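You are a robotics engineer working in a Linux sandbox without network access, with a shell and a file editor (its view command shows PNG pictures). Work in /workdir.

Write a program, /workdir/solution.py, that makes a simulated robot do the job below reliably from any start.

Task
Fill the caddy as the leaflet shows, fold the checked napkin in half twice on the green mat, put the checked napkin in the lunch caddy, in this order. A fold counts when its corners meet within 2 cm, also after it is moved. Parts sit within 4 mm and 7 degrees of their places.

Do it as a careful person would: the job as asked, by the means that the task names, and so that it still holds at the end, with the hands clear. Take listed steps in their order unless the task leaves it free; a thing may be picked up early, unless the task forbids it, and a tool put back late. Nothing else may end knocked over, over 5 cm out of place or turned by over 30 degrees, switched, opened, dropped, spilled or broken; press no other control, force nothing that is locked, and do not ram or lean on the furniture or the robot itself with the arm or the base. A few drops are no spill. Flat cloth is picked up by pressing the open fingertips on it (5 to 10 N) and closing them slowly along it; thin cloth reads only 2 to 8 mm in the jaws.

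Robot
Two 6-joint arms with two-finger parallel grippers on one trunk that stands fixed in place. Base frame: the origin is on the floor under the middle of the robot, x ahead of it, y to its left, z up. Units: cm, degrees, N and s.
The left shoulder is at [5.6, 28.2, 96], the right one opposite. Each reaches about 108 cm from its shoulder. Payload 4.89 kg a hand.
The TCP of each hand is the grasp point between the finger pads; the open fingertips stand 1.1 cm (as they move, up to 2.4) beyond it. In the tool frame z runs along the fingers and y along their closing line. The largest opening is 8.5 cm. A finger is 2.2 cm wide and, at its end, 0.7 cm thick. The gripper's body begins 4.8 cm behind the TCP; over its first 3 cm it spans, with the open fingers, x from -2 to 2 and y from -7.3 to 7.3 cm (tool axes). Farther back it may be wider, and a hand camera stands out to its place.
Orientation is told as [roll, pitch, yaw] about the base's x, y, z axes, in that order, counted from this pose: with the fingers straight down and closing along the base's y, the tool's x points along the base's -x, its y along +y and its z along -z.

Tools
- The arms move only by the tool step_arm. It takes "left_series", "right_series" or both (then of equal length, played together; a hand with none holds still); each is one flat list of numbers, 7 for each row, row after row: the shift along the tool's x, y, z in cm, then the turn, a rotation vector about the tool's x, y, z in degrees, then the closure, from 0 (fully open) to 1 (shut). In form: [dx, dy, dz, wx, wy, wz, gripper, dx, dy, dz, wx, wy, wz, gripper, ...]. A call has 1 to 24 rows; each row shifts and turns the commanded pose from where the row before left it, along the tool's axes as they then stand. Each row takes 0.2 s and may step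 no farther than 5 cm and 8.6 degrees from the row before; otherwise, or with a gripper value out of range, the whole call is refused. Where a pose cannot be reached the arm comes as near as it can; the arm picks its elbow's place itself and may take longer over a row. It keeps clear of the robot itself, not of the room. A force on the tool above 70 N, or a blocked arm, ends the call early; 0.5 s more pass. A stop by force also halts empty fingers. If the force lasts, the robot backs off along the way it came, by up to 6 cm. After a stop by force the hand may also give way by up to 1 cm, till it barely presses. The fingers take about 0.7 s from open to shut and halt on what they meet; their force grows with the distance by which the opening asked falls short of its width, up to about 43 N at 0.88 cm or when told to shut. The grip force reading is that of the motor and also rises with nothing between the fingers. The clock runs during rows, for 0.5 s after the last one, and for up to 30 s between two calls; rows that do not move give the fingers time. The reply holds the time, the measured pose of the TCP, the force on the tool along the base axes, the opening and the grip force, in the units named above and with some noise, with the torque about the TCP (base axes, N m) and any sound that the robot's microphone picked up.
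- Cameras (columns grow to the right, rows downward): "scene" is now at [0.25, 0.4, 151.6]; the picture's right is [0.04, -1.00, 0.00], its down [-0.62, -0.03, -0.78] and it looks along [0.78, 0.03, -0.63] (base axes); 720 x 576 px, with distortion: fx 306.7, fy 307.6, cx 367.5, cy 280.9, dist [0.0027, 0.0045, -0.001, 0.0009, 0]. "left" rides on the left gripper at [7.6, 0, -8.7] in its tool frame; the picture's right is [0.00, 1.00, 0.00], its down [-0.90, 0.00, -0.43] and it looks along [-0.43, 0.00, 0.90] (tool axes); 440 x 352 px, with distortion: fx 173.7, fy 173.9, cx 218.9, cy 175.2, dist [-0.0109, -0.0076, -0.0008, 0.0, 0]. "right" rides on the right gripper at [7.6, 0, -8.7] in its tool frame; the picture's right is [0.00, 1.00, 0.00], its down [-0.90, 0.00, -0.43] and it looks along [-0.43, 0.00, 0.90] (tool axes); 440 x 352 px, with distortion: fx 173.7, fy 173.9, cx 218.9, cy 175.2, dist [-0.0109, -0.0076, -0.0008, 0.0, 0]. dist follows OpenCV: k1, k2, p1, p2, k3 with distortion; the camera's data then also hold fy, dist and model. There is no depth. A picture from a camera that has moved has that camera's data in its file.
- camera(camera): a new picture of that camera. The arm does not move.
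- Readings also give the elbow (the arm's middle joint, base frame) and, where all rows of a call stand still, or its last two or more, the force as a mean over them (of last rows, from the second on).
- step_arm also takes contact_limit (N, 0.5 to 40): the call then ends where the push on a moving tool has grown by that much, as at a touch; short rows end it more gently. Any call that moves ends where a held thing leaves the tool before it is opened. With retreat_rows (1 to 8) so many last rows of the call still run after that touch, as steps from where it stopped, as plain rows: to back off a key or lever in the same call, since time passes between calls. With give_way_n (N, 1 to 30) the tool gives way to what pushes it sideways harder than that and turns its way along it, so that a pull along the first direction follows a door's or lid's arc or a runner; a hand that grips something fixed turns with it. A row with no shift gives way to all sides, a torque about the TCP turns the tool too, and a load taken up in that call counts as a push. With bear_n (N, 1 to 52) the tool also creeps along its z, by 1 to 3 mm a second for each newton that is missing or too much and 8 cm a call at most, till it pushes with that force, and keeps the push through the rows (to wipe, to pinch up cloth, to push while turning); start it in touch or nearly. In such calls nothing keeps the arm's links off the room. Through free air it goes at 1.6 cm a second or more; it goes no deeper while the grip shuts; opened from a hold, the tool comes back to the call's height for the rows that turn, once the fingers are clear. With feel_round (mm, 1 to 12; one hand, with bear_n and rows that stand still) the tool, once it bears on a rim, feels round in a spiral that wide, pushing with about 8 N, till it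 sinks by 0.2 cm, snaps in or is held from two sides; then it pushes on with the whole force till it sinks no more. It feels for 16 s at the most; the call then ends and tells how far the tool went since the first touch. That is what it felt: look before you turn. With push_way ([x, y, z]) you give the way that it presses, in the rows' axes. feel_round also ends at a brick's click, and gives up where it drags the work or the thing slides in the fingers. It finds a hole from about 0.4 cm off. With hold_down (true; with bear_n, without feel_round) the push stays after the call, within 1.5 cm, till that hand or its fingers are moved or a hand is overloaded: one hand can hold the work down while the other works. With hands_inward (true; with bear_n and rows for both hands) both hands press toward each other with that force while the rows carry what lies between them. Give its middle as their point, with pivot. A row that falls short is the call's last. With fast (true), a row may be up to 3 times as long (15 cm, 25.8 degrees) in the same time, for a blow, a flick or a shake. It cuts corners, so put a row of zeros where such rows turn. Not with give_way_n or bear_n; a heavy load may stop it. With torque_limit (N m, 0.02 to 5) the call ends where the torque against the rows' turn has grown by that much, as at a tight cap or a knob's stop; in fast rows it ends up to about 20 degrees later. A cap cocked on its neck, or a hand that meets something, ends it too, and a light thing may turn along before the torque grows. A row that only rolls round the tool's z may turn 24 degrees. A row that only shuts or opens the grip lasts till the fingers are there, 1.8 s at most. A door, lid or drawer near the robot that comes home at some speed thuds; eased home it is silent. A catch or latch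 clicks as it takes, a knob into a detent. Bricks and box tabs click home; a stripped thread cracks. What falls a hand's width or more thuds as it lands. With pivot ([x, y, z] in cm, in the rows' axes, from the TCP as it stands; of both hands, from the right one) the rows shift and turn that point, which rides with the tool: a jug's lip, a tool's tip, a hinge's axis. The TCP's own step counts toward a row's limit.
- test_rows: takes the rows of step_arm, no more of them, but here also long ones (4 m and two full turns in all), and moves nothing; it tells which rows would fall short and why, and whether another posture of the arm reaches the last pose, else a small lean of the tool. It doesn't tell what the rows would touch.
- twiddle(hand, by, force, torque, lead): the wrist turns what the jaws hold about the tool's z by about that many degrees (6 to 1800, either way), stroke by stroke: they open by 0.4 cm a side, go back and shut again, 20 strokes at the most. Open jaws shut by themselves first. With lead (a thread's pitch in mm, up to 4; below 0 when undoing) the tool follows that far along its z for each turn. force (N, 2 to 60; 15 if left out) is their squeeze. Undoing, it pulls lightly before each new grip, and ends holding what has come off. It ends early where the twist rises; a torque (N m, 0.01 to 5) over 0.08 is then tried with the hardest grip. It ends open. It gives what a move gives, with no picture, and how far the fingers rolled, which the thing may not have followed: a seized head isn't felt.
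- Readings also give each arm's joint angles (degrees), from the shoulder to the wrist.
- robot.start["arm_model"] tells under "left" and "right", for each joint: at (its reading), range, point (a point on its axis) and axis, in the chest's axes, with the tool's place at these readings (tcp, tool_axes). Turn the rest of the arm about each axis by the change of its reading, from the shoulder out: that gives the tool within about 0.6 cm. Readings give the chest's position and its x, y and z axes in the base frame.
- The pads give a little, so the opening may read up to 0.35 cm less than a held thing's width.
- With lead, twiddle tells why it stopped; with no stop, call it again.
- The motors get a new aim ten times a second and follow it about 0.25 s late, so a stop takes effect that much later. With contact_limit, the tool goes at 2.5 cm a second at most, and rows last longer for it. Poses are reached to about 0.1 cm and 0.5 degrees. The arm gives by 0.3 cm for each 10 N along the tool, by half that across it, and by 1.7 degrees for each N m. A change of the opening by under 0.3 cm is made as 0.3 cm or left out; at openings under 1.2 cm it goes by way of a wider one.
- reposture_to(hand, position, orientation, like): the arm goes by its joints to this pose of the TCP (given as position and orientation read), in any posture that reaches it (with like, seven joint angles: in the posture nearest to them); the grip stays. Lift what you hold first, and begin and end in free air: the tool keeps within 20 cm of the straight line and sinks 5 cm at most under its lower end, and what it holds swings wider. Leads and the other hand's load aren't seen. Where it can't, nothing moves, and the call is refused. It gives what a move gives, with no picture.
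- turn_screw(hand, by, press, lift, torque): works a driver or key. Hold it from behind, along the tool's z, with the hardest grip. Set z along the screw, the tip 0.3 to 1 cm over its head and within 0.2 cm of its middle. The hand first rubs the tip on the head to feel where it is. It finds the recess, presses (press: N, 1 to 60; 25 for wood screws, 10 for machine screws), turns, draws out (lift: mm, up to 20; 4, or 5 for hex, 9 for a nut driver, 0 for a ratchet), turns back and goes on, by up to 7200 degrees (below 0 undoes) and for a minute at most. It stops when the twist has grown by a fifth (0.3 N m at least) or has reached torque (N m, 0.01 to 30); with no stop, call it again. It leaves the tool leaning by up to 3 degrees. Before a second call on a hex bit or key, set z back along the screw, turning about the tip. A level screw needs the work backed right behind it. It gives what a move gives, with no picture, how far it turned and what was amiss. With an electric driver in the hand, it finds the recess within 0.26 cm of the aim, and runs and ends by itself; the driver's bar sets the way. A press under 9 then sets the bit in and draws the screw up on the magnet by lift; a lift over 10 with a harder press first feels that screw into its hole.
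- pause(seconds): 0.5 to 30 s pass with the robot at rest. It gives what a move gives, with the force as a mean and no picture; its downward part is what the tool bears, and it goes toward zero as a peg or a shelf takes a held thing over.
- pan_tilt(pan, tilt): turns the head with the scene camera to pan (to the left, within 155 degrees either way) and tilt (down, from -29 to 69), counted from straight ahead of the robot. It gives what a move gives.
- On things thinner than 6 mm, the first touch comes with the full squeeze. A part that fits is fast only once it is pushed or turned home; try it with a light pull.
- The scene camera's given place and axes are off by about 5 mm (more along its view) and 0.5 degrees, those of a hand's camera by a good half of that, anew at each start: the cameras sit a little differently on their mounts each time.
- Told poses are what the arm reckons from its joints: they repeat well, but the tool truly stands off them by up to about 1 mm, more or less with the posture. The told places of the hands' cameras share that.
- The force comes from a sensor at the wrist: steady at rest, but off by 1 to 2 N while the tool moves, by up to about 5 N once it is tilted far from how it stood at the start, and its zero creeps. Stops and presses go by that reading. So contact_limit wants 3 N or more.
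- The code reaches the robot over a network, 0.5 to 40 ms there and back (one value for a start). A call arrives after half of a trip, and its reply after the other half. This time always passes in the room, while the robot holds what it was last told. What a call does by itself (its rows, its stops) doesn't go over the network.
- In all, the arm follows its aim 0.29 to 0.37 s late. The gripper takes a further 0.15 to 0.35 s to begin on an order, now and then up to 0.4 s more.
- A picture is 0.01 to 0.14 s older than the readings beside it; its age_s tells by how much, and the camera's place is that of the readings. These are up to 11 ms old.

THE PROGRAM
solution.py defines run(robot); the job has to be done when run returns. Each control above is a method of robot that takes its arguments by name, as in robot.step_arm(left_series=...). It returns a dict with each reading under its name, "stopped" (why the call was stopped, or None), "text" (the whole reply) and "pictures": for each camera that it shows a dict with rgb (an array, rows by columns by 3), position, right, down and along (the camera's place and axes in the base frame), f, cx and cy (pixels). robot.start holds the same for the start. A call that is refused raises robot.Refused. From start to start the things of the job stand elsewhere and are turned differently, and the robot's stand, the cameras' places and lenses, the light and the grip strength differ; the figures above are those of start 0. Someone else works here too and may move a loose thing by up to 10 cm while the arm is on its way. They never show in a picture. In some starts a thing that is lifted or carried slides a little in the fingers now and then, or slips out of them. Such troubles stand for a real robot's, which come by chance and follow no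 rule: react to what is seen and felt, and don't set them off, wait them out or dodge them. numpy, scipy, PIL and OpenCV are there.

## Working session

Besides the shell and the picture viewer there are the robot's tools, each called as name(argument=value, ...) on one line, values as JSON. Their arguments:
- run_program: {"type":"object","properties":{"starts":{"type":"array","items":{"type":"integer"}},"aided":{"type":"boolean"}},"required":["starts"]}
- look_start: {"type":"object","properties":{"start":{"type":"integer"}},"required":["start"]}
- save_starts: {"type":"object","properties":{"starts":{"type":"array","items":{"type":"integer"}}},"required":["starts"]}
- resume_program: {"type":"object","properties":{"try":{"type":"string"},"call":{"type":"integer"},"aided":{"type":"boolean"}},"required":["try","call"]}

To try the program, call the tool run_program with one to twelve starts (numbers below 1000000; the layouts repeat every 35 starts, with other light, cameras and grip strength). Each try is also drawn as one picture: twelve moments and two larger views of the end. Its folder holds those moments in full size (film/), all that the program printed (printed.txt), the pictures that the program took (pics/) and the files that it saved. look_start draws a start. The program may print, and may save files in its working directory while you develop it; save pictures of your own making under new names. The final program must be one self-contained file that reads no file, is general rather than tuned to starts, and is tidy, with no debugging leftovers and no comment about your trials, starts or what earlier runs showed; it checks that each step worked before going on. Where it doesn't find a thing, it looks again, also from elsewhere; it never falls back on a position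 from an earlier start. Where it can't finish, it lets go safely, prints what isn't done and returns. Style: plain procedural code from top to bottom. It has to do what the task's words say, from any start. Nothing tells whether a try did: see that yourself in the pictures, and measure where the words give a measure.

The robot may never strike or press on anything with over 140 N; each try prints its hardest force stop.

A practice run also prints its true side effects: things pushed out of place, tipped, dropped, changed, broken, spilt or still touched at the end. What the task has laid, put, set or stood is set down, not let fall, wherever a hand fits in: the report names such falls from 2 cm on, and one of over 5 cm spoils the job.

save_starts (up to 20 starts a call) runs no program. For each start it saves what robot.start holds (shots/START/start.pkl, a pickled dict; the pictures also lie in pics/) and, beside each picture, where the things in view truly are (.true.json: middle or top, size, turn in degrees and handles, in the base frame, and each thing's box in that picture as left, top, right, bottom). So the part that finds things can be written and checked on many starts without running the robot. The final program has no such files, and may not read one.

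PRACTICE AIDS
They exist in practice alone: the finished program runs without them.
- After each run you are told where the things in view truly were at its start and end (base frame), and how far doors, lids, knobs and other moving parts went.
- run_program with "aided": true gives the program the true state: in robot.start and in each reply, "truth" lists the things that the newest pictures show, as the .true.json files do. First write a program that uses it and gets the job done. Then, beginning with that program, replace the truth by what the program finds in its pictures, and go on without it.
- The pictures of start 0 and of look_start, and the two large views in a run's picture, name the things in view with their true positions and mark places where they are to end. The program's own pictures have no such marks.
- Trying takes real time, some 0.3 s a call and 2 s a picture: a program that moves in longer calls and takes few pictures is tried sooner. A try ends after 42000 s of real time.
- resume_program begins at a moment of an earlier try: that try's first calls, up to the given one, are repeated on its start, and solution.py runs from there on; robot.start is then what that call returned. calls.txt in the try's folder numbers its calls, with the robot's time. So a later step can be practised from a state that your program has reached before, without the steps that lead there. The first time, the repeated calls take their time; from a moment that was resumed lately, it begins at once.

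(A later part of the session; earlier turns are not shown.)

```bash
cd /workdir && cat src/c_vision.py
```

```text
# ---------------------------------------------------------------- pictures

def eye_of(pic, mount=None):
    """The camera's true place and axes: the told ones, with the right camera's mount error taken out."""
    if mount is None:
        mount = state['mount'] if pic['name'] == 'right' else np.zeros(6)
    axes = np.array([pic['right'], pic['down'], pic['along']]).T
    return pic['position'] + axes @ mount[:3], axes @ turned(mount[3:], 1)


def project(pic, points, mount=None):
    """Pixels (column, row) of points; those behind the camera land outside the picture."""
    eye, axes = eye_of(pic, mount)
    seen = (np.asarray(points, float) - eye) @ axes
    x, y = np.moveaxis(np.clip(seen[..., :2] / np.maximum(seen[..., 2:], 1e-3), -1.8, 1.8), -1, 0)
    k1, k2, p1, p2, k3 = pic['dist']
    r = np.minimum(x * x + y * y, 3.0)
    grow = 1 + k1 * r + k2 * r ** 2 + k3 * r ** 3
    return np.stack([pic['cx'] + pic['f'] * (x * grow + 2 * p1 * x * y + p2 * (r + 2 * x * x)),
                     pic['cy'] + pic['fy'] * (y * grow + p1 * (r + 2 * y * y) + 2 * p2 * x * y)], -1)


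def pick(image, pixels):
    """The image's values at the nearest pixels, its border's for those outside."""
    return image[np.clip(np.rint(pixels[..., 1]), 0, image.shape[0] - 1).astype(int),
                 np.clip(np.rint(pixels[..., 0]), 0, image.shape[1] - 1).astype(int)]


def cover(mask, pixels, value=0):
    return cv2.fillConvexPoly(mask, cv2.convexHull(pixels.astype(np.int32)), value)


def colour_shares(pixels, ground, palette):
    """For each colour of a palette, how surely each pixel has it; the ground's colour sets the white balance."""
    logs = np.log((pixels + 6) / (ground + 6))
    spread = np.array([0.08, 0.1, 0.3], np.float32)
    shade = np.stack([logs[..., 0] - logs[..., 1], logs[..., 2] - logs[..., 1], logs.mean(-1)], -1) / spread
    misses = np.full((len(palette), *pixels.shape[:-1]), np.inf, np.float32)
    for miss, line in zip(misses, palette.values()):
        line = np.array(line, np.float32) / spread
        for first, step in zip(line, np.diff(line, axis=0)):
            along = np.clip((shade - first) @ step / (step @ step), 0, 1)
            np.minimum(miss, np.linalg.norm(shade - first - along[..., None] * step, axis=-1), out=miss)
    weights = np.exp(-2.5 * (misses - np.min(misses, axis=0)))
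    return dict(zip(palette, weights / weights.sum(0)))


def colours_in(pic):
    """For each colour, how surely each pixel of a picture has it."""
    rgb = cv2.GaussianBlur(pic['rgb'], (0, 0), 0.6)
    red, green, blue = np.moveaxis(rgb, -1, 0)
    greenish = (green > 1.03 * red) & (green > 1.1 * blue) & (green > 50)
    if greenish.mean() > 0.01:
        state['mat colour'] = np.median(rgb[greenish], axis=0)
    colours = colour_shares(rgb, state['mat colour'], COLOURS)
    if state['caddy'] is not None and state['seated'] < len(LEAFLET):
        tray = cover(0 * pic['free'], project(pic, on_caddy([(x, y, RIM) for x, y in TRAY])), 1) * pic['free'] > 0
        if tray.sum() > 2000:
            for name, share in colour_shares(rgb[tray], np.median(rgb[tray], axis=0), TRAY_COLOURS).items():
                colours[name][tray] = share
    return colours


def take(robot, hand='right'):
    """A new picture from a hand's camera, with its colours and a mask of the pixels that the hand leaves free."""
    pic = dict(robot.camera(camera=hand)['pictures'][hand], name=hand)
    pic['rgb'] = pic['rgb'].astype(np.float32)
    pic['free'] = np.pad(np.ones(np.subtract(pic['rgb'].shape[:2], 6), np.uint8), 3)
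    position, axes = measured(hand)
    balls = hand_balls(reading(hand, 'grip_width'))[:-5]
    centres = position + balls[:, :3] @ axes.T
    depths = (centres - pic['position']) @ pic['along']
    for pixel, radius in zip(project(pic, centres), balls[:, 3] * pic['f'] / depths):
        cv2.circle(pic['free'], tuple(int(v) for v in pixel), int(1.25 * radius + (4 if radius > 13 else 1)), 0, -1)
    pic['colours'] = colours_in(pic)
    return pic


def ring(foot, axis, height, radius, angles, toward=(1, 0.01, 0.01)):
    """Points round an axis; angles (radians) count from the side that faces the direction toward."""
    front = toward - axis * np.sum(toward * axis, axis=-1, keepdims=True)
    front = (front / np.linalg.norm(front, axis=-1, keepdims=True))[..., None, :]
    angles = np.asarray(angles, float)[:, None]
    side = np.cross(axis, front)
    return (foot + axis * height)[..., None, :] + radius * (np.cos(angles) * front + np.sin(angles) * side)


def free_of(pic, bodies):
    """The picture's mask of free pixels without those that these parts (kind, foot, axis) cover."""
    free = pic['free'].copy()
    for kind, foot, axis in bodies:
        part = PARTS[kind]
        ends = [ring(foot, axis, height, part['radius'] + 0.2, np.arange(12) * np.pi / 6)
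                for height in (0, part['height'])]
        cover(free, project(pic, np.concatenate(ends)))
    return free


def edge_strengths(pic, pixels, normals, reach):
    """How sharply the colour changes along each normal, in quarter pixels out to reach on both sides."""
    offsets = np.arange(-reach - 2, reach + 2.1, 0.25)
    spots = (pixels[:, None] + normals[:, None] * offsets[:, None]).astype(np.float32)
    values = cv2.remap(pic['rgb'], spots[..., 0], spots[..., 1], cv2.INTER_CUBIC)
    return np.linalg.norm(gaussian_filter1d(values, 2.5, axis=1, order=1), axis=2)[:, 8:-8]


def edge_pixels(pic, free, shape, values):
    """Where a shape's edges should show: pixels, normals and whether each is in free view."""
    pixels, ahead = shape(values, pic)
    along = (ahead - pixels) / np.maximum(np.linalg.norm(ahead - pixels, axis=1, keepdims=True), 1e-9)
    return pixels, along[:, ::-1] * [1, -1], pick(free, pixels) > 0


def search_edges(views, shape, values, spans, count=13):
    """The values, within spans of the given ones, that lay a shape's edges best on those in the views."""
    trials = np.array(list(itertools.product(*[np.unique(np.linspace(-span, span, count)) for span in spans])))
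    score = np.zeros(len(trials))
    for pic, free in views:
        pixels, normals, seen = edge_pixels(pic, free, shape, values)
        slopes = [((shape(values + nudge, pic)[0] - pixels) * normals).sum(1) / 0.01
                  for nudge in 0.01 * np.eye(len(values))]
        offsets = (trials @ slopes)[:, seen]
        if seen.any():
            reach = int(min(np.abs(offsets).max(), 40)) + 1
            strength = edge_strengths(pic, pixels[seen], normals[seen], reach)
            strength = cv2.GaussianBlur(strength / (strength + 2.5), (13, 1), 2)
            columns = np.clip(np.rint(4 * (offsets + reach)), 0, 8 * reach).astype(int)
            score += strength[np.arange(seen.sum()), columns].sum(1)
    return values + trials[score.argmax()]


def fit_edges(views, shape, values, spreads, reaches=(2.5, 1.5, 1.5)):
    """Fit a shape's values to the edges in views (picture, mask); also gives the share of its edges found."""
    start = values = np.array(values, float)
    for reach in reaches:
        targets, expected = [], 0
        for pic, free in views:
            pixels, normals, seen = edge_pixels(pic, free, shape, values)
            strength = edge_strengths(pic, pixels, normals, reach)
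            best = np.clip(strength.argmax(1), 1, strength.shape[1] - 2)
            before, peak, after = (strength[np.arange(len(best)), best + k] for k in (-1, 0, 1))
            fine = np.clip(0.5 * (before - after) / np.minimum(before - 2 * peak + after, -1e-6), -1, 1)
            found = seen & (peak >= before) & (peak >= after) & (peak > 1.0)
            targets.append((pic, pixels + normals * ((best + fine) / 4 - reach)[:, None], normals, found))
            expected += seen.sum()

        def misses(trial):
            return np.concatenate([((shape(trial, pic)[0] - spots) * normals).sum(1)[found]
                                   for pic, spots, normals, found in targets] + [0.3 * (trial - start) / spreads])

        fit = least_squares(misses, values, loss='cauchy', f_scale=0.4, max_nfev=12)
        values = fit.x
    return values, np.sum(np.abs(fit.fun[:-len(values)]) < 0.7) / max(expected, 20)


def table_grid(low, high, pitch, height=0.0):
    """Points on a level grid between two corners, so high over the mat."""
    x, y = np.meshgrid(np.arange(low[0], high[0], pitch), np.arange(low[1], high[1], pitch), indexing='ij')
    return np.stack([x, y, np.full(x.shape, state['table'] + height)], -1)


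# ---------------------------------------------------------------- the caddy

def on_caddy(points, pose=None):
    """Base frame places of points given in the caddy's frame; a pose is x, y, turn and the mat's height."""
    x, y, turn, table = (*state['caddy'], state['table']) if pose is None else pose
    return np.asarray(points, float) @ turned(UP, turn).T + [x, y, table]


def in_caddy(points):
    return (points - on_caddy([0, 0, 0])) @ turned(UP, state['caddy'][2])


def caddy_edges():
    """Points on the caddy's top edges, and points a little farther along those edges."""
    length, width = CADDY_HALF
    lines = [((length, -width, BLOCK_TOP), (length, width, BLOCK_TOP)),
             ((BLOCK_FRONT, -width + 1, BLOCK_TOP), (BLOCK_FRONT, width - 1, BLOCK_TOP))]
    lines += [((BLOCK_FRONT, y, BLOCK_TOP), (length, y, BLOCK_TOP)) for y in (-width, width)]
    both = []
    for ahead in (0, 0.003):
        shares = np.linspace(0.05, 0.95, 16)[:, None] + ahead
        points = [np.add(first, shares * np.subtract(second, first)) for first, second in lines]
        points += [ring(np.array([x, y, 0]), UP, BLOCK_TOP, radius, np.arange(28) * np.pi / 14 + ahead)
                   for x, y, radius in HOLES.values()]
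        both.append(np.concatenate(points))
    return np.array(both)


CADDY_EDGES = caddy_edges()


def caddy_shape(values, pic):
    return project(pic, on_caddy(CADDY_EDGES, (*values, state['table'])))


def spot_caddy(pic):
    """A rough pose of the caddy: a wooden rectangle of its size with the mat all round it."""
    grid = table_grid((45, -65), (125, 65), 0.5, BLOCK_TOP)
    pixels = project(pic, grid)
    colours = {name: pick(share * pic['free'], pixels) for name, share in pic['colours'].items()}
    wooden = colours['wood'] + colours['orange'] + 0.5 * (colours['grey'] + colours['yellow']) - colours['mat']
    offsets = np.stack(np.meshgrid(*[np.arange(-25, 25.1, 0.5)] * 2, indexing='ij'), -1)
    best = (0.0, None)
    for turn in range(-30, 31, 3):
        beyond = (np.abs(offsets @ turned(UP, turn)[:2, :2]) - CADDY_HALF).max(-1)
        inside, outside = (beyond < 0) & (beyond > -4), (beyond > 0) & (beyond < 4)
        score = cv2.filter2D(wooden.astype(np.float32), -1, inside / inside.sum() - outside / outside.sum(),
                             borderType=cv2.BORDER_CONSTANT)
        if score.max() > best[0]:
            best = (score.max(), np.array([*grid.reshape(-1, 3)[score.argmax(), :2], turn]))
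    log('spot_caddy', best)  #DBG
    return best[1] if best[0] > 0.7 else None


def calibrate(pics):
    """From several views of the caddy, learn the right camera's mount error and the mat's height."""
    def shape(values, pic):
        return project(pic, on_caddy(CADDY_EDGES, values[:4]), values[4:])

    start = [*state['caddy'], state['table'], *state['mount']]
    values, share = fit_edges([(pic, pic['free']) for pic in pics], shape, start,
                              [2, 2, 5, 2, 0.3, 0.3, 0.3, 0.4, 0.4, 0.4], reaches=(6, 4, 3, 2, 1.5, 1.5))
    log('calibrate', values, share)  #DBG
    if share > 0.6:
        state.update(caddy=values[:3], table=values[3], mount=values[4:])
    return share > 0.6


def track_caddy(pic, bodies, spans=(0.6, 0.6, 1.5)):
    """Bring the caddy's pose up to date from one picture; False if it isn't near where it was."""
    views = [(pic, free_of(pic, bodies))]
    start = search_edges(views, caddy_shape, state['caddy'], spans)
    values, share = fit_edges(views, caddy_shape, start, [0.3, 0.3, 0.5])
    log('track', values, share)  #DBG
    if share > 0.5:
        state['caddy'] = values
    return share > 0.5


# ---------------------------------------------------------------- the parts

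def seat_of(hole, level):
    return on_caddy([*HOLES[hole][:2], level])


def depth_of(level):
    """How deep a part whose foot stands so high is sunk in the block, or in the cup under it."""
    return BLOCK_TOP - FLOOR if level == FLOOR else 0.9


def seated_bodies():
    return [(kind, seat_of(hole, level), UP) for kind, hole, level in LEAFLET[:state['seated']]]


def known_bodies(but=None):
    """The seated parts and the loose ones, but for the loose one with this index."""
    return seated_bodies() + [body for index, body in enumerate(state['loose']) if index != but]


def middle_of(kind, foot, axis):
    return foot + axis * PARTS[kind]['height'] / 2


def part_outline(pic, kind, foot, axis, sunk=0.0):
    """Points on the edges of a part, sunk so deep in a hole, and a little farther along; hidden ones out of sight."""
    part, toward = PARTS[kind], eye_of(pic)[0] - foot
    front = unit(toward - axis * (toward @ axis))
    flank = np.arccos(min(part['radius'] / (toward @ front), 0.9))
    spots = [(height, radius, side * angle, 0, 0.01, *whence) for height, radius, first, last, whence in part['rings']
             for angle in np.radians(np.linspace(first, last, 6)) for side in (-1, 1)]
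    spots += [(height, radius, side * flank, 0.01, 0, *ALWAYS) for low, high, radius in part['sides']
              for height in np.arange(low, high, 0.5) for side in (-1, 1)]
    height, radius, angle, rise, turn, low, high = np.array([spot for spot in spots if spot[0] >= sunk]).T[..., None]
    height, angle = np.array([height, height + rise]), np.array([angle, angle + turn])
    points = foot + height * axis + radius * (np.cos(angle) * front + np.sin(angle) * np.cross(axis, front))
    return np.where((low < toward @ axis) & (toward @ axis <= high), points, foot + 1000 * np.array(pic['right']))


def colour_score(views, kind, feet, axis):
    """How well the colours in the views agree with a part of this kind at each of the feet, up to 1."""
    part = PARTS[kind]
    total, weight = 0.0, 0.0
    for pic, free in views:
        toward = eye_of(pic)[0] - feet
        slant = np.linalg.norm(np.cross(toward, axis), axis=-1) - part['radius']
        trust = np.clip(2.5 * slant / np.linalg.norm(toward, axis=-1), 0, 1) * 20 / np.linalg.norm(toward, axis=-1)
        height, radius, body = part['patches'][1]
        probes = [(*patch, (-0.7, 0, 0.7), 1 / 12) for patch in part['patches']]
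        probes += [(height, radius + 0.7, body, (-1.6, 1.6), -0.2), (-0.9, radius, body, (-0.4, 0.4), -0.1)]
        for height, radius, colour, angles, worth in probes:
            pixels = project(pic, ring(feet, axis, height, radius, angles, toward))
            seen = pick(free, pixels) * trust[..., None]
            total = total + worth * (seen * pick(pic['colours'][colour], pixels)).sum(-1)
            weight = weight + max(worth, 0) * seen.sum(-1)
    return total / np.maximum(weight, 0.4)


def stands_out(views, kind, foot, axis):
    """From 0 to 1: how surely a part's colour ends at its outline, where a larger thing of that colour would go on."""
    around = []
    for pic, free in views:
        outside = 1 - pic['free'] + free_of(pic, [(kind, foot, axis)])
        away = cv2.distanceTransform(outside, cv2.DIST_L2, 3) * np.linalg.norm(foot - pic['position']) / pic['f']
        around.extend(pic['colours'][PARTS[kind]['patches'][0][2]][(away > 0.3) & (away < 2) & (free > 0)])
    return np.clip((0.41 - np.sum(around) / max(len(around), 1)) / 0.2, 0, 1)


def fit_standing(views, kind, foot, span=0.8, sunk=0.0):
    """Refine where an upright part stands; also gives the share of its edges found."""
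    def shape(values, pic):
        return project(pic, part_outline(pic, kind, np.array([*values, foot[2]]), UP, sunk))

    values, share = fit_edges(views, shape, search_edges(views, shape, foot[:2], (span, span)), [1, 1])
    return np.array([*values, foot[2]]), share


def lacks_rim(views, kind, foot):
    """Whether a cup that is taken to stand upright shows its pale rim in none of the views of its top."""
    inside, wall = (4.9, 1.6), (4.0, 2.68)
    circles, paler = [inside, wall, *np.linspace((4.9, 2.1), (4.9, 2.9), 9)], []
    for pic, free in views if kind == 'cup' else ():
        toward = eye_of(pic)[0] - foot
        pixels = project(pic, [ring(foot, UP, *circle, np.linspace(-1, 1, 15), toward) for circle in circles])
        if pick(free, pixels).mean() > 0.8:
            red = np.log(np.median(pick(pic['rgb'][..., 0], pixels), axis=1) + 6)
            paler.append(red[2:].max() - red[:2].max())
    log('rim', paler) if paler else None  #DBG
    return max(paler, default=1) < 0.35


def fit_held(pic, kind, foot, axis):
    """The foot and axis of a held part by the picture: it may have slid or swung between the pads."""
    position, axes = measured('right')
    across = np.array([axes[:, 1], np.cross(axis, axes[:, 1])])

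    def pose(values):
        """The part slid along its axis, shifted sideways and ahead, swung and rolled by these five values."""
        swing = turned(values[3:] @ across, 1)
        return position + values[1:3] @ across + swing @ (foot + values[0] * axis - position), swing @ axis

    def shape(values, pic):
        return project(pic, part_outline(pic, kind, *pose(values)))

    views = [(pic, pic['free'])]
    start = search_edges(views, shape, np.zeros(5), (0.15, 0.25, 0, 0, 0))
    steady, steady_share = fit_edges(views, shape, start, [0.1, 0.15, 0.01, 0.1, 0.1])
    starts = [search_edges(views, shape, np.array([slide, steady[1], 0, swing, 0]), (0.45, 0.15, 0, 6, 0))
              for slide in (0.2, -0.6, -1.4, -2.2, -3.0) for swing in (-11, 0, 11)]
    fits = [fit_edges(views, shape, start, [0.3, 0.15, 0.05, 3, 3]) for start in [steady] + starts]
    values, share = max(fits + [(steady, steady_share + 0.04)],
                        key=lambda fit: fit[1] - np.abs(fit[0]) @ [0.02, 0, 0.35, 0.003, 0.003])
    log('held', kind, values, share, 'steady', steady_share)  #DBG
    return pose(values) if share > 0.5 else (foot, axis)


def resting_height(points):
    """How high over the mat a thing at these places rests: on the mat, in the tray or on the block."""
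    local = in_caddy(points)
    within = (np.abs(local[..., :2]) < CADDY_HALF).all(-1)
    return within * np.where(local[..., 0] > BLOCK_FRONT, BLOCK_TOP, FLOOR)


def views_of(pics, foot, bodies):
    """The pictures with masks of what the hand, the caddy's walls and these other parts leave in view of a part."""
    (length, width), views = CADDY_HALF, []
    for pic in pics:
        below = pic['position'][:2]
        free = free_of(pic, [body for body in bodies if 1.0 < np.linalg.norm(body[1][:2] - foot[:2]) and
                             np.linalg.norm(body[1][:2] - below) < np.linalg.norm(foot[:2] - below)])
        eye, place = in_caddy(pic['position']), in_caddy(foot)
        for across, wall in ((0, [(-length, 0.8 - length), (-width, width)]),
                             (1, [(-length, BLOCK_FRONT), (-width, 0.8 - width)]),
                             (1, [(-length, BLOCK_FRONT), (width - 0.8, width)])):
            if (eye[across] > np.mean(wall[across])) != (place[across] > np.mean(wall[across])):
                cover(free, project(pic, on_caddy(list(itertools.product(*wall, (0, RIM + 0.15))))))
        views.append((pic, free))
    return views


def lacking(bodies):
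    """The kind of each part that is neither seated nor among these bodies."""
    wanted, kinds = ([entry[0] for entry in entries] for entries in (LEAFLET[state['seated']:], bodies))
    return [kind for index, kind in enumerate(wanted) if wanted[:index].count(kind) >= kinds.count(kind)]


def gap_between(body, other):
    """Roughly how far apart two parts are; below zero if they would overlap."""
    cores, radii = [], [PARTS[some[0]]['radius'] for some in (body, other)]
    for (kind, foot, axis), radius in zip((body, other), radii):
        cores.append(foot + axis * np.linspace(radius, PARTS[kind]['height'] - radius, 5)[:, None])
    return np.linalg.norm(cores[0][:, None] - cores[1], axis=2).min() - sum(radii)


def crowded(body, others):
    return any(gap_between(body, other) < -0.6 for other in others)


def search_grid(pics, pitch):
    """The places where a loose part may be, at the height on which it would rest; and which of them are on the mat."""
    grid = table_grid(state['caddy'][:2] - [23, 40], state['caddy'][:2] + [28, 50], pitch)
    green = np.max([pick(pic['colours']['mat'] * pic['free'], project(pic, grid)) for pic in pics], axis=0)
    green = cv2.blur(green, (7, 7))
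    on_mat = cover(np.zeros(green.shape, np.uint8), np.argwhere(green >= 0.8 * green.max())[:, ::-1], 1)
    return grid + UP * resting_height(grid)[..., None], on_mat


def standing_candidates(pics, kind):
    """The likeliest places for unknown upright parts of a kind: how well each fits, and its kind, foot and axis."""
    (grid, on_mat), known = search_grid(pics, 0.5), known_bodies()
    score = on_mat * colour_score([(pic, pic['free']) for pic in pics], kind, grid, UP)
    for _, foot, _ in known:
        score[np.linalg.norm(grid[..., :2] - foot[:2], axis=-1) < 3] = 0
    candidates = []
    while len(candidates) < lacking(state['loose']).count(kind) + 3 and score.max() > 0.15:
        rough = grid.reshape(-1, 3)[score.argmax()]
        views = views_of(pics, rough, known)
        foot, share = fit_standing(views, kind, rough)
        worth = share * colour_score(views, kind, foot, UP) * stands_out(views, kind, foot, UP)
        candidates.append((min(worth, 0.3) if lacks_rim(views, kind, foot) else worth, (kind, foot, UP)))
        score[np.linalg.norm(grid - rough, axis=-1) < 2.5] = 0
    return candidates


def find_standing(pics):
    """Add to the loose parts those that plainly stand upright in the pictures; gives the doubtful ones."""
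    doubtful = []
    candidates = [candidate for kind in set(lacking(state['loose'])) for candidate in standing_candidates(pics, kind)]
    for worth, body in sorted(candidates, key=lambda candidate: -candidate[0]):
        if worth > 0.12 and body[0] in lacking(state['loose']) and not crowded(body, known_bodies()):
            log('  cand', *body[:2], worth, 'TAKEN' * bool(worth > 0.38))  #DBG
            (state['loose'] if worth > 0.38 else doubtful).append(body)
    return doubtful


# ---------------------------------------------------------------- parts that have fallen

def suspects(views, earlier, kind):
    """Places, the likeliest first, that show a part's colour in these views and did not in the earlier ones."""
    _, radius, colour = PARTS[kind]['patches'][0]
    grid, on_mat = search_grid([pic for pic, _ in views], 0.4)
    grid = grid + UP * radius
    shares = [sum(pick(pic['colours'][colour] * free, project(pic, grid)) for pic, free in some) /
              np.maximum(sum(pick(free, project(pic, grid)) for pic, free in some), 1.5) for some in (views, earlier)]
    score = cv2.GaussianBlur((shares[0] - shares[1]) * (0.25 + 0.75 * on_mat), (0, 0), 2.5)
    places = []
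    while len(places) < 3 and score.max() > 0.12:
        places.append(grid.reshape(-1, 3)[score.argmax()])
        log('  suspect', kind, places[-1], score.max())  #DBG
        score[np.linalg.norm(grid - places[-1], axis=-1) < 4.5] = 0
    return places


def edge_directions(pic):
    """For each pixel, how much the edges around it face each way: the three numbers of a structure tensor."""
    across, down = (cv2.Sobel(pic['rgb'], cv2.CV_32F, *order) / 8 for order in ((1, 0), (0, 1)))
    tensor = np.stack([(across * across).sum(2), (across * down).sum(2), (down * down).sum(2)], -1)
    return cv2.GaussianBlur(tensor / (tensor[..., :1] + tensor[..., 2:] + 60), (0, 0), 1.5)


def edge_score(views, directions, kind, feet, axis):
    """How well the edges in the views agree with a part at each of the feet, which lie near each other."""
    total, weight = 0.0, 0.0
    for (pic, free), tensor in zip(views, directions):
        outline = part_outline(pic, kind, feet.mean(0), axis)
        x, y = np.diff(project(pic, outline), axis=0)[0].T
        facing = np.stack([y * y - x * x / 2, -3 * x * y, x * x - y * y / 2], -1) / (x * x + y * y + 1e-12)[:, None]
        pixels = project(pic, outline[0] + (feet - feet.mean(0))[:, None])
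        total = total + (pick(free, pixels) * (pick(tensor, pixels) * facing).sum(-1)).sum(-1)
        weight = weight + pick(free, pixels).sum(-1)
    return total / np.maximum(weight, 60)


def seam_shows(views, kind, foot, axis):
    """From -1 to 1: how much more sharply a part's colour changes where its cap begins than at its other end."""
    part, sharpness = PARTS[kind], np.full(2, 1e-4)
    if 'seam' not in part:
        return 0.0
    heights = part['seam'] + np.linspace(-0.7, 0.7, 29)
    for pic, free in views:
        toward = eye_of(pic)[0] - middle_of(kind, foot, axis)
        pixels = project(pic, [[ring(foot, axis, height, part['radius'], np.linspace(-0.7, 0.7, 15), toward)
                                for height in end] for end in (heights, part['height'] - heights)]).astype(np.float32)
        if pick(free, pixels).all():
            profiles = [cv2.remap(pic['rgb'], *end.transpose(2, 0, 1), cv2.INTER_CUBIC).mean(1) for end in pixels]
            bends = gaussian_filter1d(np.log(np.maximum(profiles, 0) + 6), 2, axis=1, order=2)[:, 5:-5]
            sharpness += np.linalg.norm(bends, axis=2).max(1) * np.linalg.norm(np.cross(unit(toward), axis)) ** 2
    return (sharpness[0] - sharpness[1]) / sharpness.sum()


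def fit_fallen(views, kind, middle, axis):
    """Refine the foot and axis of a part that lies or leans; also gives the share of its edges found."""
    across = unit(np.cross(axis, [0.001, 0, 1]))

    def pose(values):
        leaned = unit(axis + values[3] * across + values[4] * np.cross(across, axis))
        return middle + values[:3] - leaned * PARTS[kind]['height'] / 2, leaned

    def shape(values, pic):
        return project(pic, part_outline(pic, kind, *pose(values)))

    start = search_edges(views, shape, np.zeros(5), (0.45, 0.45, 0.3, 0.15, 0.15), 7)
    values, share = fit_edges(views, shape, start, [1, 1, 0.5, 0.3, 0.3])
    return (*pose(values), share)


def rough_poses(views, kind, place):
    """For each of many axes, upright first: how well a part near a place agrees with the views, its foot, the axis."""
    part, poses = PARTS[kind], []
    directions = [edge_directions(pic) for pic, _ in views]
    grid = table_grid(place - part['height'] / 2, place + part['height'] / 2, 0.4).reshape(-1, 3)
    grid = np.vstack([grid + UP * (resting_height(grid)[:, None] + raised) for raised in (0, 0.6, -0.6, 1.5, 3)])
    for tilt in (0, 22, 45, 68, 90, 112, 180):
        for yaw in np.linspace(0, 360, max(round(24 * np.sin(np.radians(tilt))), 1), endpoint=False):
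            axis = turned(UP, yaw) @ turned([0, 1, 0], tilt) @ UP
            rise = part['radius'] * np.hypot(*axis[:2]) + part['height'] / 2 * abs(axis[2])
            feet = grid + UP * rise - axis * part['height'] / 2
            colour = colour_score(views, kind, feet, axis)
            likely = np.argsort(-colour)[:400]
            score = np.maximum(colour[likely] + 0.4, 0) * edge_score(views, directions, kind, feet[likely], axis)
            poses.append((score.max(), feet[likely[score.argmax()]], axis))
    return poses


def fit_anyhow(views, kind, place):
    """How well, at best, a part that stands, leans or lies near a place fits the views; and its kind, foot and axis."""
    (_, foot, _), *fallen = rough_poses(views, kind, place)
    foot, share = fit_standing(views, kind, np.array([*foot[:2], state['table'] + resting_height(foot)]))
    upturned = lacks_rim(views, kind, foot)
    fits = [fit_fallen(views, kind, middle_of(kind, foot, UP), -UP) if upturned else (foot, UP, share + 0.1)]
    for _, foot, axis in sorted(fallen, key=lambda pose: -pose[0])[:6]:
        both = [fit_fallen(views, kind, middle_of(kind, foot, axis), way) for way in (axis, -axis)]
        log('    both', [(middle_of(kind, *fit[:2]), fit[1], fit[2], colour_score(views, kind, *fit[:2]), seam_shows(views, kind, *fit[:2])) for fit in both])  #DBG
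        fit = max(both, key=lambda fit: fit[2] + 0.3 * seam_shows(views, kind, *fit[:2]))
        if fit[1][2] < 0.98:
            fits.append(fit)
    bodies = [(share, (kind, foot, axis)) for foot, axis, share in fits]
    return max([(share * np.sqrt(max(colour_score(views, *body), 0)) * stands_out(views, *body), body)
                for share, body in bodies if not crowded(body, known_bodies())],
               key=lambda fit: fit[0], default=(0, None))
```

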